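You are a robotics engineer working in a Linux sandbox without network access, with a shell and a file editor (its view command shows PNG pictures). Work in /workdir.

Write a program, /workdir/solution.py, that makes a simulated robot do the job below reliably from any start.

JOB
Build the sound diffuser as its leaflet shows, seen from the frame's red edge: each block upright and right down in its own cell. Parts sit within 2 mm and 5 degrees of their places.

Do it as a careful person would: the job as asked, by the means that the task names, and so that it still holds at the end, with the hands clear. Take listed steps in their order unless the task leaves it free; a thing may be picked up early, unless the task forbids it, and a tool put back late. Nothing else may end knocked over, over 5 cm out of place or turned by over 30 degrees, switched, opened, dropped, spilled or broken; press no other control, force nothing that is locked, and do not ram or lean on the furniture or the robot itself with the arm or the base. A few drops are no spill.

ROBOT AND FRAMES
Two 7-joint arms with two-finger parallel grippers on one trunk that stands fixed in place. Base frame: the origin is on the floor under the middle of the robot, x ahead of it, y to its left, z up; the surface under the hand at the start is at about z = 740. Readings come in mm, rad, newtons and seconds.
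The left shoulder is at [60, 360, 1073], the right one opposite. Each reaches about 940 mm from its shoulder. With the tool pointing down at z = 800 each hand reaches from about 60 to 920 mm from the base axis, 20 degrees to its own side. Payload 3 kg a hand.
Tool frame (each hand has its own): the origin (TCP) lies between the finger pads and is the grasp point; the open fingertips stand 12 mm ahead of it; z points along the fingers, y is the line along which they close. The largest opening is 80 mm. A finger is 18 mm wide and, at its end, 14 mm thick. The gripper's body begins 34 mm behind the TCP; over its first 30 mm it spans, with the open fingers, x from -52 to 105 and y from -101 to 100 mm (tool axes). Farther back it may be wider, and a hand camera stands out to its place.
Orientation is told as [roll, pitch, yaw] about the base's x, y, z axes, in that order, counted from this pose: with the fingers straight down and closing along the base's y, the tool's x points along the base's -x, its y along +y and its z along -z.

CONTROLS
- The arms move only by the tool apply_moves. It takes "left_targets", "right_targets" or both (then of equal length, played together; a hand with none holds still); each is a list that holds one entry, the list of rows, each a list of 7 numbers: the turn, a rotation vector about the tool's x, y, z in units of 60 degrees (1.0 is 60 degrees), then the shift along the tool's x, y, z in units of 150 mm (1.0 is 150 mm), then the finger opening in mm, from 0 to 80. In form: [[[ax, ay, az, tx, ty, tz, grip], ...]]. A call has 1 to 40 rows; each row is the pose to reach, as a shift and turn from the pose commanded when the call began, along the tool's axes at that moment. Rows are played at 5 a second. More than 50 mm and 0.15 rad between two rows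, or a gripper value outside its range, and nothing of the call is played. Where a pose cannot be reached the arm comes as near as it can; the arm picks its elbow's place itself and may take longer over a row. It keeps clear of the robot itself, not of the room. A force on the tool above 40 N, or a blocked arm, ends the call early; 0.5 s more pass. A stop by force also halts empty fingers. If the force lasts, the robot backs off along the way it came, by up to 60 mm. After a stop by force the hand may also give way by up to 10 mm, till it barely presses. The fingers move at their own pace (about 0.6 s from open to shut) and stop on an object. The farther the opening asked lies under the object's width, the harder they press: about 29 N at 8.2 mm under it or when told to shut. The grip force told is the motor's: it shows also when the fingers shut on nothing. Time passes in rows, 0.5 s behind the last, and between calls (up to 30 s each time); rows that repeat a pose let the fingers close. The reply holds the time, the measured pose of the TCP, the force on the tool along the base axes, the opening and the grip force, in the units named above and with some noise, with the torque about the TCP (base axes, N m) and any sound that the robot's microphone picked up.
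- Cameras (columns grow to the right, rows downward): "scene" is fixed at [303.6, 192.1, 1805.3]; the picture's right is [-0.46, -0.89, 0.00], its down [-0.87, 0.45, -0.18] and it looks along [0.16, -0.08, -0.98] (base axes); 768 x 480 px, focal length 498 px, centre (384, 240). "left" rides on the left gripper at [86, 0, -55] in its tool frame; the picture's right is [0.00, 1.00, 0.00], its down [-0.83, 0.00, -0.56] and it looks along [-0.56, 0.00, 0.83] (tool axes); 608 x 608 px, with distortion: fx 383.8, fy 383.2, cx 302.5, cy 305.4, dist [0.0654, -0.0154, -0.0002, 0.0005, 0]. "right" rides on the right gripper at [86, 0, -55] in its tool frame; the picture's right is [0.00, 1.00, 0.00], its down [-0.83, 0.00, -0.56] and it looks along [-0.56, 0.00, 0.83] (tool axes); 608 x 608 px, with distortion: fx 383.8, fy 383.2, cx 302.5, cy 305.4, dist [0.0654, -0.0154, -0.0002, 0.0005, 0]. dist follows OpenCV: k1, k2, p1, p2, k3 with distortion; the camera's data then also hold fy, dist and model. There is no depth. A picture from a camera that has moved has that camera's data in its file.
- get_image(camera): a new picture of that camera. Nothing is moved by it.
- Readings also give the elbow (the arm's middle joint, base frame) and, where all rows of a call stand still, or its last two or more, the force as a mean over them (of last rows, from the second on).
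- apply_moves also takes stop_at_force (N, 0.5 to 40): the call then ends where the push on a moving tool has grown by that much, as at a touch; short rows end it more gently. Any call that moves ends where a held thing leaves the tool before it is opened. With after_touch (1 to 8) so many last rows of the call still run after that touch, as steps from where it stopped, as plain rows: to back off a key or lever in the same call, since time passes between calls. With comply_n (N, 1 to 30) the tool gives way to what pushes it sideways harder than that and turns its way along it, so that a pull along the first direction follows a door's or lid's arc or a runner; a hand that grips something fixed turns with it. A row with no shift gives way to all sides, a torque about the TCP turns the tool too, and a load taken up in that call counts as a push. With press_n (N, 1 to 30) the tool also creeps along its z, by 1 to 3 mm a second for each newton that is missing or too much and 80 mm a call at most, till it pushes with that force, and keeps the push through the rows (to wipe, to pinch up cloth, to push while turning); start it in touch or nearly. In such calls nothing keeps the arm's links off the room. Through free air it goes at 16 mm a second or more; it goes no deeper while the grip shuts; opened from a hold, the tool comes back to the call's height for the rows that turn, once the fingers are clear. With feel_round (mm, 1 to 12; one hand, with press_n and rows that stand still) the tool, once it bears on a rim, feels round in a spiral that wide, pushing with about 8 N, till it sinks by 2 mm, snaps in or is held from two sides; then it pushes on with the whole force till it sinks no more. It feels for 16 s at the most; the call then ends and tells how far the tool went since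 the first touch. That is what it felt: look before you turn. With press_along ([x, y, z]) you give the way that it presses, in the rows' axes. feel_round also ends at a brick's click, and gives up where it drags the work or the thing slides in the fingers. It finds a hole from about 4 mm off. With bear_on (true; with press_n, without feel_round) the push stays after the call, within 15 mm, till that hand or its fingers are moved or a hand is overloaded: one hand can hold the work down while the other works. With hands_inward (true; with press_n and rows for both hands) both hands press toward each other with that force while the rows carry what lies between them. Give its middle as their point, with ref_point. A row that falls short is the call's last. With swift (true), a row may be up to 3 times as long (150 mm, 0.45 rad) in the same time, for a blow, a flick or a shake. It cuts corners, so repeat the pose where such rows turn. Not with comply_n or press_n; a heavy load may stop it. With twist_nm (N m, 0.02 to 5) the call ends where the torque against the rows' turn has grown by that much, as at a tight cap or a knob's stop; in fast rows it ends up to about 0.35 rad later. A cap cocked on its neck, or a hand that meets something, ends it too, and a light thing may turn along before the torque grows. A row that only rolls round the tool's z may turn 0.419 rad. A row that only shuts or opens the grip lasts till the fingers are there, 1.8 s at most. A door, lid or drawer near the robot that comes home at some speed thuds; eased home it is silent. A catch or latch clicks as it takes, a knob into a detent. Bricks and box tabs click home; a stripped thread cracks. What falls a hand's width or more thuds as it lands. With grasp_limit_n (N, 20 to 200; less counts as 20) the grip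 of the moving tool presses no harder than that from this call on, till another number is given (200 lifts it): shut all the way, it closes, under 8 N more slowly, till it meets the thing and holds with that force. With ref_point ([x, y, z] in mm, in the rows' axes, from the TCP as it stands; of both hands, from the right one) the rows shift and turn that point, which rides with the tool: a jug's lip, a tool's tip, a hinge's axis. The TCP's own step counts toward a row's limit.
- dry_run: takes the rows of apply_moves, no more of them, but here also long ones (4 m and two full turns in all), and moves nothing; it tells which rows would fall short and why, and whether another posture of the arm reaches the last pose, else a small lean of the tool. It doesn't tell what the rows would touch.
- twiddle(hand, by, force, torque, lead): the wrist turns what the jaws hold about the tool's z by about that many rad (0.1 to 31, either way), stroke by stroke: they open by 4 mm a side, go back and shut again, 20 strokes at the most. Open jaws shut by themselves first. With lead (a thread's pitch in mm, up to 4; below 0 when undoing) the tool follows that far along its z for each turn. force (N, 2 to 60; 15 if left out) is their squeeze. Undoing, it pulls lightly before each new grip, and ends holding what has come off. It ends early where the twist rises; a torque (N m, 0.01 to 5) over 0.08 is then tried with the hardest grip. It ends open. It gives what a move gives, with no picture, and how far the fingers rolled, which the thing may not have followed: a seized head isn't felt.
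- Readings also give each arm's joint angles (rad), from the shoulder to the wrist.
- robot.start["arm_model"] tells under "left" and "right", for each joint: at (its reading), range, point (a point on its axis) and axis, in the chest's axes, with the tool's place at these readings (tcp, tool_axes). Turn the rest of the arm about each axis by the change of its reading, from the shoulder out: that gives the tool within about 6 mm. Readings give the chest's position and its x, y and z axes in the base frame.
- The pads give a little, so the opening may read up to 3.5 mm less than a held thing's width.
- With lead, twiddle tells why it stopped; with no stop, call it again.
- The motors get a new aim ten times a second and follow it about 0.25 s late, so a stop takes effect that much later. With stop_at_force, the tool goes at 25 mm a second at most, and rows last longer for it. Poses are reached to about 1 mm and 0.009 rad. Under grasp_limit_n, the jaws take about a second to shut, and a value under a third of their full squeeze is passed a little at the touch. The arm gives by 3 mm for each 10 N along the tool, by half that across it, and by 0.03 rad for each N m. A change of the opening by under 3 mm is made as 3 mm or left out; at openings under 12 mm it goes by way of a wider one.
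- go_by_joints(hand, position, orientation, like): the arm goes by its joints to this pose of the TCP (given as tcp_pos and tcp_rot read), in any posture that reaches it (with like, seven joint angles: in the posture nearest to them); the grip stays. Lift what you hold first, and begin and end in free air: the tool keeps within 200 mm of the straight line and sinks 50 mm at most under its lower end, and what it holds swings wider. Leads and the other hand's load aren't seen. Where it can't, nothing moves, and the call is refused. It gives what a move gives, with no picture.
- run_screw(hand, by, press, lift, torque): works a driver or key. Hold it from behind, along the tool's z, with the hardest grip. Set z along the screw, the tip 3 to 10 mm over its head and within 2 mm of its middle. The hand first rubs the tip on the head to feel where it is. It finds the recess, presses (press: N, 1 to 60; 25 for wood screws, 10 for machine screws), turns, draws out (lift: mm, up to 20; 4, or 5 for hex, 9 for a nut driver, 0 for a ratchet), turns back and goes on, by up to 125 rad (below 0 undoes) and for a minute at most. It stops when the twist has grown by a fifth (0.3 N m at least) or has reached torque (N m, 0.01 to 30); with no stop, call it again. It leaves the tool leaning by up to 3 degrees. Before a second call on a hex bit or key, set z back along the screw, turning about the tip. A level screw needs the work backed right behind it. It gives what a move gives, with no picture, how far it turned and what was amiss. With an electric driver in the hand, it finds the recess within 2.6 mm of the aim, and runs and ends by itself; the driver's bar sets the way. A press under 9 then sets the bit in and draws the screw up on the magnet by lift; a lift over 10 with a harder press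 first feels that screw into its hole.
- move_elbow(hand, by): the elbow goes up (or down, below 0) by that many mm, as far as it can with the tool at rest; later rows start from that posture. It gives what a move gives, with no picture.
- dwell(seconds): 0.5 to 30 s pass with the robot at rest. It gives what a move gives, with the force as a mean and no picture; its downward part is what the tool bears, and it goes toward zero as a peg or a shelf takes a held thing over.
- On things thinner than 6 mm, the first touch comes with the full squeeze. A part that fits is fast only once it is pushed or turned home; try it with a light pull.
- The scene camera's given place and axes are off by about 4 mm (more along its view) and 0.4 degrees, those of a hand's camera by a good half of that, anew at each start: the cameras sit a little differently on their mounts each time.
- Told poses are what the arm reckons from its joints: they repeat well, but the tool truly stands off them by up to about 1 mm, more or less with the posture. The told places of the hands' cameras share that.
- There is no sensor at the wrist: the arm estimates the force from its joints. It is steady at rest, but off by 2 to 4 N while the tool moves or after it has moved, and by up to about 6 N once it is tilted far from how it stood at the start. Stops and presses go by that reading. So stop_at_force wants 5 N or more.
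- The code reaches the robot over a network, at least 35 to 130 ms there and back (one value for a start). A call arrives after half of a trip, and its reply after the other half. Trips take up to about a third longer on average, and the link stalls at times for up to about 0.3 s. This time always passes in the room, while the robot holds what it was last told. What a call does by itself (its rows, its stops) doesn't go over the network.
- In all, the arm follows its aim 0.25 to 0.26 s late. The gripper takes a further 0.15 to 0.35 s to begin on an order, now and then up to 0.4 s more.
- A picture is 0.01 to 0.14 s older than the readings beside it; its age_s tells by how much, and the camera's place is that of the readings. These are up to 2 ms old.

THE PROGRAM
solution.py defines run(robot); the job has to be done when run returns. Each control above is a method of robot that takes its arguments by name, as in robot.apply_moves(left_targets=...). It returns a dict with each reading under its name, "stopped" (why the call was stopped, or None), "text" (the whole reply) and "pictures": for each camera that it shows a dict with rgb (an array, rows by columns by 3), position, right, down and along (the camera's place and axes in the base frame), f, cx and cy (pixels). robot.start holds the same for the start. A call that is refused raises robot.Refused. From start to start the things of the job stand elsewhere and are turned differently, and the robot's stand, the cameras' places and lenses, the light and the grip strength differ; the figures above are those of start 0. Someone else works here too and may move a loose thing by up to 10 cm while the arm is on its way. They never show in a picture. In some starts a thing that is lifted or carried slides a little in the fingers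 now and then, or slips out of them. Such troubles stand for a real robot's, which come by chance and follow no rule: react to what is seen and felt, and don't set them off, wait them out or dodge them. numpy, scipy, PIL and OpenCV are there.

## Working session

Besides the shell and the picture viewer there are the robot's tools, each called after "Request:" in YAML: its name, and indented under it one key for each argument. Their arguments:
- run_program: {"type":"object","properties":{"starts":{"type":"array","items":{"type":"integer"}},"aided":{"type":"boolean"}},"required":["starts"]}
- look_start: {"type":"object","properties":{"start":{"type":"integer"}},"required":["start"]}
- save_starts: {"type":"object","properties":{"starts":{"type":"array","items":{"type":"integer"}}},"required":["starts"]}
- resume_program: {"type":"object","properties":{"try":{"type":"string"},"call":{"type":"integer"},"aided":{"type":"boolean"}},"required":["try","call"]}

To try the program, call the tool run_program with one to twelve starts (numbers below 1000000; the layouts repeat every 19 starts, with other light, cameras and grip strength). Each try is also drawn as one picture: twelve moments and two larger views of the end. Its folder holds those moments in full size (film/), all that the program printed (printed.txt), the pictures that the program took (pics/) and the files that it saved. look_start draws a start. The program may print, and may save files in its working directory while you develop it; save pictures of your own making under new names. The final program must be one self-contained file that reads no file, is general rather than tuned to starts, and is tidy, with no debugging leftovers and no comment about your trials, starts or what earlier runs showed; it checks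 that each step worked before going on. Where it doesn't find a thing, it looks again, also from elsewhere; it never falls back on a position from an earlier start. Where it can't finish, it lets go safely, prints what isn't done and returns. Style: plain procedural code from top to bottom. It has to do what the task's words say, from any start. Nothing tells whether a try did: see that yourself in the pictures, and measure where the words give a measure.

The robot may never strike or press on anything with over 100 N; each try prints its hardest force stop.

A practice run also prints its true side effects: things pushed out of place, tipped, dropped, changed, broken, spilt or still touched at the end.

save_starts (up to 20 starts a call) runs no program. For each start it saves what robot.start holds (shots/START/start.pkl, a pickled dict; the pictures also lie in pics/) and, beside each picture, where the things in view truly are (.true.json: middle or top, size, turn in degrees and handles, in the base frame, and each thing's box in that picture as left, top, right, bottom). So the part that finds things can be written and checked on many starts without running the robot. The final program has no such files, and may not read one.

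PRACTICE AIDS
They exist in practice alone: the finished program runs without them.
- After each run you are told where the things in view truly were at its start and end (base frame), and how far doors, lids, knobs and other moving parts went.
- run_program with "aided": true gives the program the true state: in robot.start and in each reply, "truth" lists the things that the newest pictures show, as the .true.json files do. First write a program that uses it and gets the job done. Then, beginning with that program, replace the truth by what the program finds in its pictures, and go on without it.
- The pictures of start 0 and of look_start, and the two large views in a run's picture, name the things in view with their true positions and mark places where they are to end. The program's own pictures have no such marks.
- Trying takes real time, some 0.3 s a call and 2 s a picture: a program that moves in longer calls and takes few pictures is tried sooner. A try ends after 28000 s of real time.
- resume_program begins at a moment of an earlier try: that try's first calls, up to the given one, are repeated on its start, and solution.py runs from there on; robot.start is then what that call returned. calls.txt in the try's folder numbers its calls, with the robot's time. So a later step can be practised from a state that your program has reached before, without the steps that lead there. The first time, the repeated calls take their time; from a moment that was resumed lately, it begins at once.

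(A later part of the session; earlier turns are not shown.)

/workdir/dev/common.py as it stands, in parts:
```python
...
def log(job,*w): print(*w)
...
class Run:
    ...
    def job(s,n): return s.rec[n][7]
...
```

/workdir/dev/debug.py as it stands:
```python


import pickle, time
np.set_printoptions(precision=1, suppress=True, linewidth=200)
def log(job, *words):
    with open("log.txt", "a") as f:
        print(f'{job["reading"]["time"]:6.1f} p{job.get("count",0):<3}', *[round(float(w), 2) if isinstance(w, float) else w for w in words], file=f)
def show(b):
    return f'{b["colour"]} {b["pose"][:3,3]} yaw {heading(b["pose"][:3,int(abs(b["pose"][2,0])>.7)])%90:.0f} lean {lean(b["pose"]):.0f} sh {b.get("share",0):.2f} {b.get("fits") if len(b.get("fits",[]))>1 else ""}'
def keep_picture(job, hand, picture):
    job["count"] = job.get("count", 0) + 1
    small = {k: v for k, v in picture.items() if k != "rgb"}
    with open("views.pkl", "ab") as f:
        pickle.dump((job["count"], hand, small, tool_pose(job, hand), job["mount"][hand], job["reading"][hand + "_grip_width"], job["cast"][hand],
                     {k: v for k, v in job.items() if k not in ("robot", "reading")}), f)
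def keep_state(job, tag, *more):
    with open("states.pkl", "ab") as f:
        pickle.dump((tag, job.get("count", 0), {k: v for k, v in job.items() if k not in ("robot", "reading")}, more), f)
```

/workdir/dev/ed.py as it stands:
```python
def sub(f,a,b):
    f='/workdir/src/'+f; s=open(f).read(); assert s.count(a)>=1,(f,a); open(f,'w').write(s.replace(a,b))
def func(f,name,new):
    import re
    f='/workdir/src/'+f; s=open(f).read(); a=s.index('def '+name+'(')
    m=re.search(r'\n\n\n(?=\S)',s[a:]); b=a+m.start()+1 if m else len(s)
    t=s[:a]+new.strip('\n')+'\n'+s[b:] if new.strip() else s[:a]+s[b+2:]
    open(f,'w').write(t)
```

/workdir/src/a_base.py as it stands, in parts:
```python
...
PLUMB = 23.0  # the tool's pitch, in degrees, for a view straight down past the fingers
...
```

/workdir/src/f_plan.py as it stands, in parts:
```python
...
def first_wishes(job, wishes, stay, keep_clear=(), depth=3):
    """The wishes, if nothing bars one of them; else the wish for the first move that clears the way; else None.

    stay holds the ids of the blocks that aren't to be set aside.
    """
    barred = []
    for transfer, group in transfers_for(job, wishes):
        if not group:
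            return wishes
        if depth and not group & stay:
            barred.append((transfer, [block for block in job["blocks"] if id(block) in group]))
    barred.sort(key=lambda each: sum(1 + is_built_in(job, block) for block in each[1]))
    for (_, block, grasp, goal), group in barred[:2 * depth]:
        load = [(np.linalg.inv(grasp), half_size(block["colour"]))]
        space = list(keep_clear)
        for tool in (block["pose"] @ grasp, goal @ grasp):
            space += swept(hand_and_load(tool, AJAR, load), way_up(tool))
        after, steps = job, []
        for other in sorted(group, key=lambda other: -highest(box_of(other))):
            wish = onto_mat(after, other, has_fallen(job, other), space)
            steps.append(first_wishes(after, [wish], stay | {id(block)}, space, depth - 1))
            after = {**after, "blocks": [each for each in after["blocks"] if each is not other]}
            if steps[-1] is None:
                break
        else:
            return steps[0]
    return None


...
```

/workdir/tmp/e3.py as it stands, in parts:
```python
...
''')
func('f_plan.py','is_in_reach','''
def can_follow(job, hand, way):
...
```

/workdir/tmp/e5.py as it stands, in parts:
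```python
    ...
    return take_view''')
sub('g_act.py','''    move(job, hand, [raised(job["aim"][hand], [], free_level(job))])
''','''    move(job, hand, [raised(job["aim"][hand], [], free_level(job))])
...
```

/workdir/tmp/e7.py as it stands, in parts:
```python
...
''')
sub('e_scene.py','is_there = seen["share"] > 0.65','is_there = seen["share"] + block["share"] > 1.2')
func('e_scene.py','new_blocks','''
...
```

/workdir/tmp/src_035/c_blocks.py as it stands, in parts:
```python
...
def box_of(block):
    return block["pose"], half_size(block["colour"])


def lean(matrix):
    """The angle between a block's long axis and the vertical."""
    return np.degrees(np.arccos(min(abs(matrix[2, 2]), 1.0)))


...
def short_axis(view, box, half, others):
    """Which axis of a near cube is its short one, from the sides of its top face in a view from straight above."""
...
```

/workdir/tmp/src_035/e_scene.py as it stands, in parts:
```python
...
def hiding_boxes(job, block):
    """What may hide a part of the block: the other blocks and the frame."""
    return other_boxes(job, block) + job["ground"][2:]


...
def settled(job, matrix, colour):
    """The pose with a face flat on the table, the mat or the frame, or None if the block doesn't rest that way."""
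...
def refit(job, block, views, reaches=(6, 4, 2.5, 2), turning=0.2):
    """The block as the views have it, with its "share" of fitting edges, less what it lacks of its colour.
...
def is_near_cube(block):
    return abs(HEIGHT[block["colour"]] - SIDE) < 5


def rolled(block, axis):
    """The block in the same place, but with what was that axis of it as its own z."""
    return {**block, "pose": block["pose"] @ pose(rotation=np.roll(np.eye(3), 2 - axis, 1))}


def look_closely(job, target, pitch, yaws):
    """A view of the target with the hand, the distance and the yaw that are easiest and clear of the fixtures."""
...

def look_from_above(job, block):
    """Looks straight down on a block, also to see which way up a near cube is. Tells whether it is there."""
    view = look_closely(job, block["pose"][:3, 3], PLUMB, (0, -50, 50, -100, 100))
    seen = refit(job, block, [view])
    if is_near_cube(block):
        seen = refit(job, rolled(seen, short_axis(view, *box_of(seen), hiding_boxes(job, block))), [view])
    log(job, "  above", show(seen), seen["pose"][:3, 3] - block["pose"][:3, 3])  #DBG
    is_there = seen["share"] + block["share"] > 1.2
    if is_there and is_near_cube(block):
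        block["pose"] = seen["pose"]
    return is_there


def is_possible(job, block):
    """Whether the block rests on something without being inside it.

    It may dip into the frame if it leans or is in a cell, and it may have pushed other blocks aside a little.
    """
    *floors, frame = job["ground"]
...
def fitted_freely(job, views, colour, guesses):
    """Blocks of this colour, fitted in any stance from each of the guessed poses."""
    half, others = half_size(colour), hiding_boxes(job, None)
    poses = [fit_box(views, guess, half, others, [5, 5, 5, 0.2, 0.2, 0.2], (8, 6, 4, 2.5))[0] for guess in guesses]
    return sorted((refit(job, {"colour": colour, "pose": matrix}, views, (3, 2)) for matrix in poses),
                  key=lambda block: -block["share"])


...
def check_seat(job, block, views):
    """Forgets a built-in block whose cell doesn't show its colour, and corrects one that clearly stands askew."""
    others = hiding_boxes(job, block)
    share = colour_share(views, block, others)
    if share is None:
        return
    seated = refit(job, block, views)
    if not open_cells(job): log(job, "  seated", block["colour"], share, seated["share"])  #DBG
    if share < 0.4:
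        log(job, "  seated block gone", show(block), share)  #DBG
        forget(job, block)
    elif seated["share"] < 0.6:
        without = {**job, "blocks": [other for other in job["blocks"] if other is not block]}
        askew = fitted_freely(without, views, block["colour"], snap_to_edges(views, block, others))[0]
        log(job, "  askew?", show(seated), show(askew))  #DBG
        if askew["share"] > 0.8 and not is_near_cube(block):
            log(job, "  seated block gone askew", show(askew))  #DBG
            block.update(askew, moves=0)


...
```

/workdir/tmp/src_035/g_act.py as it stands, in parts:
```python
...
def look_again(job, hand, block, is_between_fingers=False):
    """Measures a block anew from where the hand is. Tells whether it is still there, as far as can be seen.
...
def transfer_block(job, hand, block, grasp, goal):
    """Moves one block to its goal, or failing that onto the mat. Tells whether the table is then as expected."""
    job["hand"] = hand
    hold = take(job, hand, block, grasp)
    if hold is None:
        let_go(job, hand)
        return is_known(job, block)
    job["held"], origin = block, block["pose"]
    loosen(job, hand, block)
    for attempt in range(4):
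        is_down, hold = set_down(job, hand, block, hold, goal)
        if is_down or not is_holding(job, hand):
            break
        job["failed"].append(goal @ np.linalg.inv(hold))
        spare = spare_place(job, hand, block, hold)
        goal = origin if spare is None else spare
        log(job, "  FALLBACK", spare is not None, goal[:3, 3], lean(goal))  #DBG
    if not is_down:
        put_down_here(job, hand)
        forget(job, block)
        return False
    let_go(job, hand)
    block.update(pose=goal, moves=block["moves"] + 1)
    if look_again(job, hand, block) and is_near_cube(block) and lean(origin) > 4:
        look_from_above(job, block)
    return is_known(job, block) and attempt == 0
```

View /workdir/tmp/a.png

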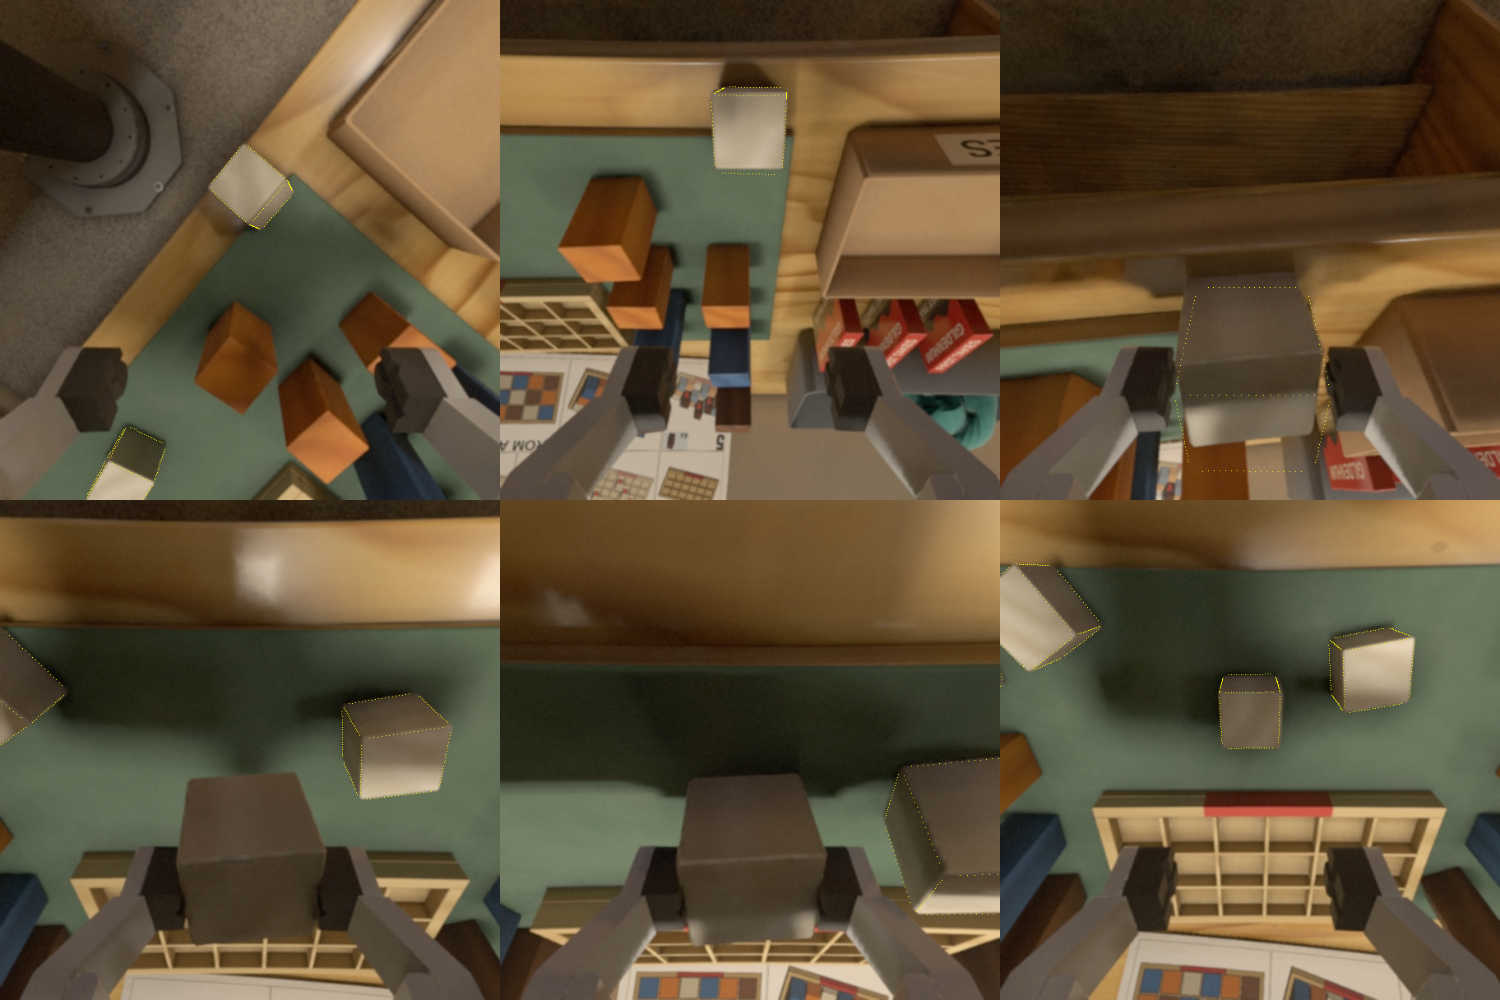

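```bash
cd /workdir && grep -h "above white" runs/03[1-6]*/log.txt | awk '{for(i=1;i<=NF;i++){if($i=="lean")l=$(i+1); if($i=="sh")s=$(i+1)}; print (l<4?"up":(l>86?"lying":"leaning")), (s<0?"neg":(s<0.6?"weak":"ok"))}' | sort | uniq -c
cp -r src tmp/src_036; cat > tmp/e.py <<'EOF'
import sys
sys.path.insert(0,'dev')
from ed import *
func('e_scene.py','look_from_above','''
def look_from_above(job, block):
    """Looks straight down on a block. Tells whether it is there.

    For a near cube that rests flat, this view also shows which way up it is.
    """
    view = look_closely(job, block["pose"][:3, 3], PLUMB, (0, -50, 50, -100, 100))
    rest = without(job, block)
    seen = refit(rest, block, [view])
    may_roll = is_near_cube(block) and settled(job, block["pose"], block["colour"]) is not None
    if may_roll:
        seen = refit(rest, rolled(seen, short_axis(view, *box_of(seen), hiding_boxes(job, block))), [view])
    log(job, "  above", show(seen), seen["pose"][:3, 3] - block["pose"][:3, 3])  #DBG
    is_there = seen["share"] + block["share"] > 1.2
    if is_there and may_roll:
        block["pose"] = seen["pose"]
    return is_there
''')
func('e_scene.py','forget','''
def without(job, block):
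    """The job as it would be with that block gone."""
    return {**job, "blocks": [other for other in job["blocks"] if other is not block]}


def forget(job, block):
    job["blocks"] = without(job, block)["blocks"]
''')
sub('e_scene.py','''        without = {**job, "blocks": [other for other in job["blocks"] if other is not block]}
        askew = fitted_freely(without, views,''','''        askew = fitted_freely(without(job, block), views,''')
sub('f_plan.py','''{**after, "blocks": [each for each in after["blocks"] if each is not other]}''','''without(after, other)''')
sub('g_act.py','''    if look_again(job, hand, block) and is_near_cube(block) and lean(origin) > 4:
        look_from_above(job, block)
''','''    may_lie = is_near_cube(block) and (lean(origin) > 4 or attempt > 0)
    if look_again(job, hand, block) and may_lie and not look_from_above(job, block):
        forget(job, block)
''')
EOF
python3 tmp/e.py; cd dev; cat > t43.py <<'EOF'
from common import *
import common,re
for d in sorted(glob.glob('/workdir/runs/03[1-6]*/log.txt')):
    L=[l for l in open(d) if 'above white' in l and ('sh -' in l or ' lean 0 ' not in l)]
    if not L: continue
    R=Run(d.split('/')[-2])
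    for l in L:
        if 'sh -0.6' not in l: continue
        n=int(re.search(r' p(\d+)',l)[1]); job=R.job(n); v=R.view(n)
        p=np.array(re.search(r'\[([^\]]*)\]',l)[1].split(),float)
        b=min(job['blocks'],key=lambda b:np.linalg.norm(b['pose'][:3,3]-p))
        common.look_closely=lambda *a:v
        print(d.split('/')[-2],n,'believed',round(lean(b['pose'])),end=' '); look_from_above(job,b)
EOF
OMP_NUM_THREADS=1 python3 t43.py
```

```text
      4 leaning neg
      4 leaning ok
      2 leaning weak
      2 lying neg
      4 lying ok
      3 lying weak
      6 up neg
    175 up ok
032_start28 33 believed 0   above brown [ 709.71 -402.67  810.5 ] yaw 87 lean 0 sh -0.60  [0. 0. 0.]
032_start28 50 believed 0   above brown [ 710.88 -402.02  810.5 ] yaw 87 lean 0 sh -0.20  [0.53 0.4  0.02]
032_start28 51 believed 0   above brown [ 710.5 -402.3  810.5] yaw 86 lean 0 sh -0.25  [0.15 0.11 0.02]
032_start28 73 believed 0   above brown [ 709.88 -402.56  810.5 ] yaw 87 lean 0 sh -0.25  [-0.01 -0.01  0.  ]
032_start29 50 believed 0   above white [320.89 -71.97 767.55] yaw 0 lean 0 sh 1.00  [ 0.14 -0.2   0.  ]
032_start38 29 believed 0   above brown [ 610.68 -302.27  810.13] yaw 88 lean 0 sh 0.84  [1.15 0.22 0.01]
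034_start41 39 believed 90   above white [417.51 -33.5  769.78] yaw 0 lean 90 sh 1.00  [0.76 0.03 0.  ]
034_start41 65 believed 0   above white [419.65  57.23 768.78] yaw 0 lean 0 sh 1.00  [ 0.6  -0.32  0.  ]
035_start52 40 believed 0   above white [ 385.13 -123.28  769.28] yaw 1 lean 0 sh 1.00  [0.49 0.4  0.  ]
036_start66 36 believed 90   above white [ 516.2  -143.06  768.61] yaw 90 lean 0 sh 1.00  [ 1.33  0.54 -1.  ]
036_start66 70 believed 90   above white [488.73 -82.95 768.61] yaw 0 lean 0 sh 1.00  [ 1.47 -0.58 -1.  ]
036_start66 87 believed 0   above white [487.29  98.63 769.61] yaw 89 lean 90 sh 1.00  [-0.5   0.54  1.  ]
```

```bash
cd /workdir; ls; cat dev/build.sh; wc -l src/*.py; diff -r src tmp/src_036
```

```text
dev
pics
runs
shots
solution.py
src
start0
tmp
#!/bin/bash
cd /workdir
if [ "$1" = final ]; then cat src/*.py | grep -v '#DBG$' > solution.py; else cat src/*.py dev/debug.py $1 > solution.py; fi
python3 -c "import ast;ast.parse(open('/workdir/solution.py').read())" && wc -l solution.py
  458 src/a_base.py
   95 src/b_frame.py
  205 src/c_blocks.py
   59 src/d_leaflet.py
  359 src/e_scene.py
  227 src/f_plan.py
  199 src/g_act.py
   49 src/h_run.py
 1651 total
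diff -r src/e_scene.py tmp/src_036/e_scene.py
120,124d119
< def without(job, block):
<     """The job as it would be with that block gone."""
<     return {**job, "blocks": [other for other in job["blocks"] if other is not block]}
< 
< 
126c121
<     job["blocks"] = without(job, block)["blocks"]
---
>     job["blocks"] = [other for other in job["blocks"] if other is not block]
179,182c174
<     """Looks straight down on a block. Tells whether it is there.
< 
<     For a near cube that rests flat, this view also shows which way up it is.
<     """
---
>     """Looks straight down on a block, also to see which way up a near cube is. Tells whether it is there."""
184,188c176,178
<     rest = without(job, block)
<     seen = refit(rest, block, [view])
<     may_roll = is_near_cube(block) and settled(job, block["pose"], block["colour"]) is not None
<     if may_roll:
<         seen = refit(rest, rolled(seen, short_axis(view, *box_of(seen), hiding_boxes(job, block))), [view])
---
>     seen = refit(job, block, [view])
>     if is_near_cube(block):
>         seen = refit(job, rolled(seen, short_axis(view, *box_of(seen), hiding_boxes(job, block))), [view])
191c181
<     if is_there and may_roll:
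---
>     if is_there and is_near_cube(block):
309c299,300
<         askew = fitted_freely(without(job, block), views, block["colour"], snap_to_edges(views, block, others))[0]
---
>         without = {**job, "blocks": [other for other in job["blocks"] if other is not block]}
>         askew = fitted_freely(without, views, block["colour"], snap_to_edges(views, block, others))[0]
diff -r src/f_plan.py tmp/src_036/f_plan.py
194c194
<             after = without(after, other)
---
>             after = {**after, "blocks": [each for each in after["blocks"] if each is not other]}
diff -r src/g_act.py tmp/src_036/g_act.py
196,198c196,197
<     may_lie = is_near_cube(block) and (lean(origin) > 4 or attempt > 0)
<     if look_again(job, hand, block) and may_lie and not look_from_above(job, block):
<         forget(job, block)
---
>     if look_again(job, hand, block) and is_near_cube(block) and lean(origin) > 4:
>         look_from_above(job, block)
```

```bash
cd /workdir; dev/build.sh; cat src/a_base.py
```

```text
1669 solution.py
"""Builds the sound diffuser: reads the leaflet's plan and sets each block into its cell.

Lengths are in mm. A pose is a 4 x 4 matrix in the base frame. A block's own z is its long axis.
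The frame's own x points away from its red edge, and its origin is the middle of its top.
"""
import itertools

import cv2
import numpy as np
from scipy.ndimage import uniform_filter
from scipy.spatial.transform import Rotation

# The parts. The colours stand in the order of the leaflet's steps.
HEIGHT = {"white": 36.0, "orange": 64.0, "blue": 92.0, "brown": 120.0}
SIDE, BEVEL = 38.0, 2.0
ROWS, COLUMNS = 3, 6
PITCH, DIVIDER, RIM, CELL_DEPTH = 42.25, 3.0, 10.0, 13.0
FRAME_HALF = np.array([ROWS, COLUMNS]) * PITCH / 2 - DIVIDER / 2 + RIM
CELLS = list(itertools.product(range(ROWS), range(COLUMNS)))
TABLE_Z, MAT_THICKNESS, FRAME_HEIGHT = 740.0, 10.0, 22.0

# The robot.
HANDS = {"right": -1, "left": 1}
TOOL_DOWN = np.diag([-1.0, 1.0, -1.0])
WRIST_BACK, WRIST_OFFSET, FULL_STRETCH = 207.0, 88.0, 700.0
OPEN, AJAR, SHUT = 80.0, 48.0, 0.0
PLUMB = 23.0  # the tool's pitch, in degrees, for a view straight down past the fingers

# The way of working.
TOUCH = 8.0  # the force, in N, at which a careful move stops
CARRY_GAP = 22.0  # kept free around the hand and its load on the way
RISING_SPOTS = ([(-120, y, -30) for y in range(-180, 181, 60)] + [(-155, y, -30) for y in range(-90, 91, 60)]
                + [(-40, -190, -30), (-40, 190, -30)])  # around the frame, in its axes
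SURE = 0.7  # the share of fitting edges from which a block counts as found
SEARCH_OFFSETS = [(0, 0), (0, 0), (-1.1, 0), (1.1, 0), (0, 1.1), (0, -1.1),  # tried in turn over a cell
                  (-1.4, 1.4), (-1.4, -1.4), (1.4, 1.4), (1.4, -1.4), (-2.3, 0), (2.3, 0)]

UP = np.array([0.0, 0.0, 1.0])
QUARTER_TURNS = Rotation.create_group("O").as_matrix()


# ---------------------------------------------------------------- geometry

def pose(position=(0, 0, 0), rotation=np.eye(3)):
    matrix = np.eye(4)
    matrix[:3, :3], matrix[:3, 3] = rotation, position
    return matrix


def turn(axes, degrees):
    return Rotation.from_euler(axes, degrees, degrees=True).as_matrix()


def nudge(step):
    """The pose for a shift step[:3] and a rotation vector step[3:]."""
    return pose(step[:3], cv2.Rodrigues(np.array(step[3:], float))[0])


def shifted(matrix, offset):
    return pose(matrix[:3, 3] + offset, matrix[:3, :3])


def apply(matrix, points):
    return np.asarray(points) @ matrix[:3, :3].T + matrix[:3, 3]


def unit(vectors):
    return vectors / (np.linalg.norm(vectors, axis=-1, keepdims=True) + 1e-12)


def angle_between(first, second):
    return np.degrees(Rotation.from_matrix(first[:3, :3].T @ second[:3, :3]).magnitude())


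def heading(vectors):
    return np.degrees(np.arctan2(vectors[..., 1], vectors[..., 0]))


def distance(first, second):
    return np.linalg.norm(first[..., :3, 3] - second[..., :3, 3], axis=-1)


def lowest(box):
    return box[0][2, 3] - np.abs(box[0][2, :3]) @ box[1]


def highest(box):
    return box[0][2, 3] + np.abs(box[0][2, :3]) @ box[1]


def box_between(matrix, low, high):
    """A box, as its pose and half size, from two corners in the axes of matrix."""
    return matrix @ pose(np.add(low, high) / 2), np.abs(np.subtract(high, low)) / 2


def gaps_to(boxes, others):
    """For each of the others, its least gap to the boxes, taken along separating axes; below 0 they overlap."""
    if not others:
        return np.zeros(0)
    (poses, halves), (other_poses, other_halves) = (map(np.array, zip(*group)) for group in (boxes, others))
    relative = np.linalg.inv(poses)[:, None] @ other_poses
    theirs = relative[..., :3, :3].swapaxes(-1, -2)
    own = np.broadcast_to(np.eye(3), theirs.shape)
    crossed = np.cross(own[..., None, :], theirs[..., None, :, :]).reshape(len(boxes), -1, 9, 3)
    axes = unit(np.concatenate([own, theirs, crossed + 1e-6], -2))
    gaps = (np.abs(axes @ relative[..., :3, 3:]) - np.abs(axes) @ halves[:, None, :, None]
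            - np.abs(axes @ relative[..., :3, :3]) @ other_halves[:, :, None])
    return gaps.max(-2).min(0)[:, 0]


def clearance(boxes, others):
    return gaps_to(boxes, others).min(initial=np.inf)


def cell_middle(cell):
    return np.array([(cell[0] - (ROWS - 1) / 2) * PITCH, (cell[1] - (COLUMNS - 1) / 2) * PITCH, 0.0])


def solve(residuals, x, robust_count, scale):
    """One Gauss-Newton step from x; the first robust_count residuals count less where they lie far out."""
    error = residuals(x)
    jacobian = np.stack([(residuals(x + 1e-4 * e) - error) / 1e-4 for e in np.eye(len(x))], 1)
    weight, step = np.ones(len(error)), np.zeros(len(x))
    for widening in (4, 2, 1, 1, 1):
        left = (error + jacobian @ step)[:robust_count]
        weight[:robust_count] = 1 / (1 + (left / (widening * scale)) ** 2)
        step = -np.linalg.solve(jacobian.T @ (jacobian * weight[:, None]), jacobian.T @ (weight * error))
    return x + step


# ---------------------------------------------------------------- moving

def tool_pose(job, hand):
    """The tool's pose as read, corrected so that both arms have the frame at the same place."""
    reading = job["reading"]
    rotation = Rotation.from_euler("xyz", reading[hand + "_tcp_rot"]).as_matrix() @ TOOL_DOWN
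    return job["correction"][hand] @ pose(reading[hand + "_tcp_pos"], rotation)


def stretch(job, hand, tools):
    """How far the wrist has to be from the shoulder for these poses of the tool."""
    axis = tools[..., :3, 2]
    reach = tools[..., :3, 3] - WRIST_BACK * axis - job["shoulder"][hand]
    return np.hypot(np.linalg.norm(np.cross(reach, axis), axis=-1) - WRIST_OFFSET, (reach * axis).sum(-1))


def yaw_of(tools):
    return (heading(tools[..., :3, 1]) + 90) % 360 - 180


def finger_boxes(tool, opening):
    """Each finger as three boxes that grow thicker from its tip to its root."""
    return [box_between(tool, (-x, side * (opening / 2 + inner), back), (x, side * (opening / 2 + outer), front))
            for side in (-1, 1)
            for x, inner, outer, back, front in ((9, 0, 14, -8, 12), (10, 0, 19, -14, -8), (10.5, 3, 27, -46, -14))]


def body_boxes(tool):
    """The gripper's body, the camera, the flange, and the wrist with its housings on whichever side they may be."""
    parts = (((-52, -101, -110), (52, 101, -34)), ((52, -30, -110), (110, 30, -34)),
             ((-60, -60, -150), (60, 60, -110)), ((-120, -120, -260), (120, 120, -150)))
    return [box_between(tool, low, high) for low, high in parts]


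def way_up(tool):
    """The steepest direction in which the fingers slide along the faces of what is between them."""
    return unit(UP - tool[2, 1] * tool[:3, 1])


def hand_and_load(tool, opening, load):
    """All boxes that move with the tool; those of the load are given in the tool's axes."""
    return finger_boxes(tool, opening) + body_boxes(tool) + [(tool @ box, half) for box, half in load]


def raised(tool, load, level):
    """The tool's pose, lifted till nothing of the hand and its load is under the level."""
    bottom, direction = min(map(lowest, hand_and_load(tool, OPEN, load))), UP if load else way_up(tool)
    return shifted(tool, direction * max(level - bottom, 0) / max(direction[2], 0.5))


def free_level(job):
    """A level above all blocks, wherever they may stand."""
    return max([TABLE_Z + MAT_THICKNESS + max(HEIGHT.values())]
               + list(map(highest, other_boxes(job, job["held"])))) + CARRY_GAP


def hop(job, start, goal, load):
    """Waypoints that rise from start and end above goal. The empty hand goes high, a load only as high as it must."""
    top, obstacles = free_level(job), other_boxes(job, job["held"]) + job["ground"]
    for level in [*np.arange(TABLE_Z + MAT_THICKNESS + CARRY_GAP + 5, top, 10.0), top] if load else [top]:
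        first, last = raised(start, load, level), raised(goal, load, level)
        middle = pose((first[:3, 3] + last[:3, 3]) / 2, turn("z", (yaw_of(last) - yaw_of(first)) / 2) @ first[:3, :3])
        way = [first, raised(middle, load, level), last]
        if level == top or all(clearance(hand_and_load(tool, AJAR, load), obstacles) > CARRY_GAP
                               for tool in [first] + steps_through(first, way[1:], 25.0)):
            return way


def exposure(job, start, way, load):
    """The harm that a load's fall might do on this way.

    It grows with the load's height, and near the table's edge, the frame and the loose blocks.
    """
    boxes = [(tool @ box, half) for tool in steps_through(start, way, 20.0) for box, half in load]
    middles = np.array([box[:3, 3] for box, _ in boxes])
    own = apply(np.linalg.inv(job["mat axes"]), middles)[:, :2]
    gaps = [own[:, 0] - job["mat"][0], np.linalg.norm(np.maximum(np.abs(own) - FRAME_HALF, 0), axis=1) + SIDE]
    gaps += [np.linalg.norm((middles - block["pose"][:3, 3])[:, :2], axis=1)
             for block in job["blocks"] if block is not job["held"] and not is_built_in(job, block)]
    heights = np.array(list(map(lowest, boxes))) - TABLE_Z
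    return (0.1 + (heights / 100) ** 2 * (1 + 12 * np.exp(np.divide(gaps, -40)).sum(0))).sum()


def route(job, start, goal, load):
    """Waypoints from start to above goal. A load may first go low to a spot by the frame, and rise only there."""
    ways = [hop(job, start, goal, load)]
    if not load or distance(ways[0][0], ways[0][-1]) < 40:
        return ways[0]
    for spot, end in itertools.product(apply(job["mat axes"], RISING_SPOTS), (start, goal)):
        low = hop(job, start, pose(spot, end[:3, :3]), load)
        if clearance(body_boxes(low[-1]), job["fixtures"]) > CARRY_GAP:
            ways.append(low + hop(job, low[-1], goal, load))
    return min(ways, key=lambda way: exposure(job, start, way, load))


def row_for(relative, grip):
    return [*map(float, Rotation.from_matrix(relative[:3, :3]).as_rotvec() / (np.pi / 3)),
            *map(float, relative[:3, 3] / 150), float(grip)]


def steps_through(start, goals, step):
    """Poses that lead from start through the goals along straight lines, in steps that a row can take."""
    steps = []
    for last, goal in zip([start] + goals, goals):
        shift = goal[:3, 3] - last[:3, 3]
        swing = Rotation.from_matrix(goal[:3, :3] @ last[:3, :3].T).as_rotvec()
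        count = int(np.ceil(max(np.linalg.norm(shift) / step, np.linalg.norm(swing) / 0.13) - 1e-3))
        steps += [pose(last[:3, 3] + k / count * shift,
                       Rotation.from_rotvec(k / count * swing).as_matrix() @ last[:3, :3])
                  for k in range(1, count + 1)]
    return steps + goals[-1:]


def move(job, hand, goals, step=40.0, **options):
    """Moves the tool through the goals. Tells whether it arrived without a stop."""
    steps = steps_through(job["aim"][hand], goals, step)
    for first in range(0, len(steps), 40):
        part = steps[first:first + 40]
        rows = [row_for(np.linalg.inv(job["aim"][hand]) @ goal, job["grip"][hand]) for goal in part]
        job["reading"] = job["robot"].apply_moves(**{hand + "_targets": [rows]}, **options)
        stopped = job["reading"]["stopped"]
        if not stopped and distance(tool_pose(job, hand), part[-1]) > 3:
            log(job, "settling", hand, tool_pose(job, hand)[:3, 3] - part[-1][:3, 3])  #DBG
            job["reading"] = job["robot"].dwell(seconds=0.8)
        tool = tool_pose(job, hand)
        miss = max(distance(tool, part[-1]), 3 * angle_between(tool, part[-1]))
        job["aim"][hand] = tool if stopped or miss > 4 else part[-1]
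        if stopped or miss > 4: log(job, "move ended", hand, (stopped or "")[:75], tool[:3, 3] - part[-1][:3, 3], angle_between(tool, part[-1]))  #DBG
        if stopped or miss > 8:
            return False
    return True


def set_grip(job, hand, opening):
    job["grip"][hand] = opening
    job["reading"] = job["robot"].apply_moves(**{hand + "_targets": [[row_for(np.eye(4), opening)]]})


def lift_elbow(job, hand):
    """Brings the elbow back up if it has drifted to a side, where it might meet the room."""
    tool, shoulder = job["aim"][hand], job["shoulder"][hand]
    sideways = unit(np.cross(UP, apply(tool, [0, 0, -WRIST_BACK]) - shoulder))
    if abs((job["reading"][hand + "_elbow"] - shoulder) @ sideways) > 90:
        before = job["reading"][hand + "_elbow"]  #DBG
        job["reading"] = job["robot"].move_elbow(hand=hand, by=300)
        log(job, "  elbow", hand, before, job["reading"][hand + "_elbow"], job["reading"]["stopped"], tool_pose(job, hand)[:3, 3] - tool[:3, 3])  #DBG


def rest_pose(hand):
    return pose([330, HANDS[hand] * 580, 1090], TOOL_DOWN)


def unwind(job, hand):
    """Takes an empty hand whose arm is at the end of a joint to its resting place, in its first posture."""
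    robot = job["robot"]
    move(job, hand, [raised(job["aim"][hand], [], free_level(job) + 60)])
    try:
        job["reading"] = robot.go_by_joints(hand=hand, position=rest_pose(hand)[:3, 3].tolist(), orientation=[0, 0, 0],
                                            like=robot.start[hand + "_joint angles"])
    except robot.Refused as refusal:
        print(f"The {hand} arm couldn't be unwound: {refusal}")
    job["aim"][hand] = tool_pose(job, hand)
    log(job, "  UNWOUND", hand, job["aim"][hand][:3, 3], job["reading"]["stopped"])  #DBG


def park(job, hand):
    if distance(job["aim"][hand], rest_pose(hand)) > 30:
        if not move(job, hand, route(job, job["aim"][hand], rest_pose(hand), [])):
            unwind(job, hand)
        lift_elbow(job, hand)


def make_room_for(job, hand):
    for other in HANDS:
        if other != hand:
            park(job, other)


def travel(job, hand, goal, load):
    """Takes the hand and its load over the blocks to above the goal. Tells whether it arrived."""
    make_room_for(job, hand)
    if move(job, hand, route(job, job["aim"][hand], goal, load), 20.0 if load else 40.0):
        return True
    if load:
        return False
    unwind(job, hand)
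    return move(job, hand, route(job, job["aim"][hand], goal, load))


# ---------------------------------------------------------------- pictures

def camera_pose(picture):
    return pose(picture["position"], np.c_[picture["right"], picture["down"], picture["along"]])


def make_view(picture, tool, mount, opening, cast):
    rgb = cv2.GaussianBlur(picture["rgb"].astype(np.float32), (0, 0), 0.7)
    return {"tool": tool, "camera": tool @ mount, "opening": opening,
            "rgb": rgb, "log": np.log(rgb + 12) - np.float32(cast), "level": cv2.GaussianBlur(rgb, (0, 0), 4) + 12,
            "focal": np.array([picture["f"], picture.get("fy", picture["f"])]),
            "centre": np.array([picture["cx"], picture["cy"]]),
            "distortion": np.array(picture.get("dist", np.zeros(5)), float)}


def take_view(job, hand):
    picture = job["robot"].get_image(camera=hand)["pictures"][hand]
    keep_picture(job, hand, picture)  #DBG
    return make_view(picture, tool_pose(job, hand), job["mount"][hand], job["reading"][hand + "_grip_width"],
                     job["cast"][hand])


def outlook(job, hand, target, away, pitch, yaw):
    """The tool's pose for a view of the target from that far away; at the pitch PLUMB, from straight above."""
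    rotation = turn("yz", [pitch, yaw]) @ TOOL_DOWN
    return pose(target - rotation @ (job["mount"][hand][:3, 3] + away * turn("y", -PLUMB) @ UP), rotation)


def look_at(job, hand, *aspect):
    """Takes a view from an outlook, with the hand drawn in to the arm's reach."""
    tool = outlook(job, hand, *aspect)
    while stretch(job, hand, tool) > FULL_STRETCH - 20:
        tool = shifted(tool, 10 * unit(job["shoulder"][hand] - tool[:3, 3]))
    job["hand"], job["grip"][hand] = hand, OPEN
    travel(job, hand, tool, [])
    lift_elbow(job, hand)
    return take_view(job, hand)


def project(view, points, camera=None):
    camera = view["camera"] if camera is None else camera
    local = (points - camera[:3, 3]) @ camera[:3, :3]
    depth = np.maximum(local[..., 2], 1.0)
    x, y = np.clip(local[..., 0] / depth, -1.5, 1.5), np.clip(local[..., 1] / depth, -1.5, 1.5)
    k1, k2, p1, p2, k3 = view["distortion"]
    r2 = x * x + y * y
    gain = 1 + r2 * (k1 + r2 * (k2 + r2 * k3))
    return view["centre"] + view["focal"] * np.stack([x * gain + 2 * p1 * x * y + p2 * (r2 + 2 * x * x),
                                                      y * gain + 2 * p2 * x * y + p1 * (r2 + 2 * y * y)], -1)


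def sample(image, pixels):
    """The image's values at an array of (column, row) places; zero outside."""
    flat = np.asarray(pixels, np.float32).reshape(-1, 2)
    padded = np.pad(flat, ((0, 1024 - len(flat) % 1024), (0, 0))).reshape(-1, 1024, 2)
    values = cv2.remap(image, padded, None, cv2.INTER_LINEAR)
    return values.reshape(-1, *image.shape[2:])[:len(flat)].reshape(pixels.shape[:-1] + image.shape[2:])


def plane_grid(low, high, z, step):
    x, y = np.meshgrid(np.arange(low[0], high[0], step), np.arange(low[1], high[1], step), indexing="ij")
    return np.stack([x, y, np.full_like(x, z)], -1)


def rays_through(view, pixels):
    """The points at depth 1, in the camera's axes, that these pixels show."""
    flat = cv2.undistortPoints(((pixels - view["centre"]) / view["focal"]).reshape(-1, 1, 2), np.eye(3),
                               view["distortion"])[:, 0]
    return np.c_[flat, np.ones(len(flat))].reshape(*pixels.shape[:-1], 3)


def entries(view, points, boxes, margin):
    """For the boxes and then the fingers, at what share of the way to each point the line of sight enters them."""
    shares = []
    for box, half in [*boxes, *((box, half + 2.5) for box, half in finger_boxes(view["tool"], view["opening"]))]:
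        inverse = np.linalg.inv(box)
        eye = apply(inverse, view["camera"][:3, 3])
        ray = np.moveaxis(apply(inverse, points) - eye + 1e-9, -1, 0)
        ends = [((-size - start) / along, (size - start) / along)
                for size, start, along in zip(half + margin, eye, ray)]
        enter, leave = np.max([np.minimum(*pair) for pair in ends], 0), np.min([np.maximum(*pair) for pair in ends], 0)
        shares.append(np.where((enter < leave) & (leave > 0), enter, 1e6))
    return np.array(shares)


def hidden(view, points, boxes):
    """Which points lie outside the picture, or behind the fingers or one of the boxes."""
    pixels = project(view, points)
    is_outside = ((pixels < 4) | (pixels > np.array(view["rgb"].shape[1::-1]) - 5)).any(-1)
    return is_outside | (entries(view, points, boxes, 1.5) < 1).any(0)


def find_edges(view, points, along, reach, outward=None):
    """Looks across each model edge for the picture's edge: its pixel, its normal and its strength.

    With outward given, only edges that grow darker that way count.
    """
    pixels = project(view, points)
    tangent = unit(project(view, points + along) - pixels)
    normal = tangent[:, ::-1] * [-1, 1]
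    if outward is not None:
        normal *= np.sign(((project(view, points + outward) - pixels) * normal).sum(1))[:, None]
    offsets = np.arange(-reach - 1, reach + 1.1, 0.5)
    line = pixels[:, None] + offsets[None, :, None] * normal[:, None]
    profile = sum(sample(view["rgb"], line + k * tangent[:, None]) for k in (-3, -1.5, 0, 1.5, 3)) / 5
    slope = (profile[:, :-4] - profile[:, 4:]) / (sample(view["level"], line[:, 2:-2]) + 1)
    contrast = np.sqrt((slope ** 2).mean(-1)) if outward is None else slope[..., 0]
    before, middle, after = contrast[:, :-2], contrast[:, 1:-1], contrast[:, 2:]
    peaks = np.where((middle >= before) & (middle > after), middle, 0)
    nearness = 1 / (1 + (offsets[3:-3] / reach) ** 2)
    best = np.arange(len(points)), (np.minimum(peaks, 0.1 + 0.3 * peaks) * nearness).argmax(1)
    vertex = 0.25 * (before[best] - after[best]) / np.minimum(before[best] - 2 * middle[best] + after[best], -1e-6)
    return pixels + (offsets[3:-3][best[1]] + np.clip(vertex, -0.5, 0.5))[:, None] * normal, normal, peaks[best]


def fit_edges(views, start, match, spread, reaches):
    """Fits a thing's pose to the edges that match(view, pose, reach) finds, looking less far each time.

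    spread tells how far it may shift and turn along its own axes; several views may be a pixel or two off
    against each other. Gives the pose and the share of edges that fit.
    """
    spread = np.r_[spread, [0.5 if len(views) > 1 else 0.001] * (2 * len(views))]
    x = np.zeros(len(spread))

    def offset_views(x):
        return [{**view, "centre": view["centre"] + offset} for view, offset in zip(views, x[6:].reshape(-1, 2))]

    def residuals(x):
        placed = start @ nudge(x[:6])
        return np.concatenate([((project(view, apply(placed, own)) - pixels) * normals).sum(1)
                               for view, (own, pixels, normals, _) in zip(offset_views(x), matches)] + [x / spread])

    for reach in reaches:
        matches = [match(view, start @ nudge(x[:6]), reach) for view in offset_views(x)]
        count = sum(len(found[0]) for found in matches)
        x = solve(residuals, x, count, max(0.4, reach / 5))
    tolerance = 0.45 + 110 / min([distance(view["camera"], start) for view in views] + [400])
    share = (np.abs(residuals(x)[:count]) < tolerance).sum() / max(sum(found[3] for found in matches), 20)
    return start @ nudge(x[:6]), share
```

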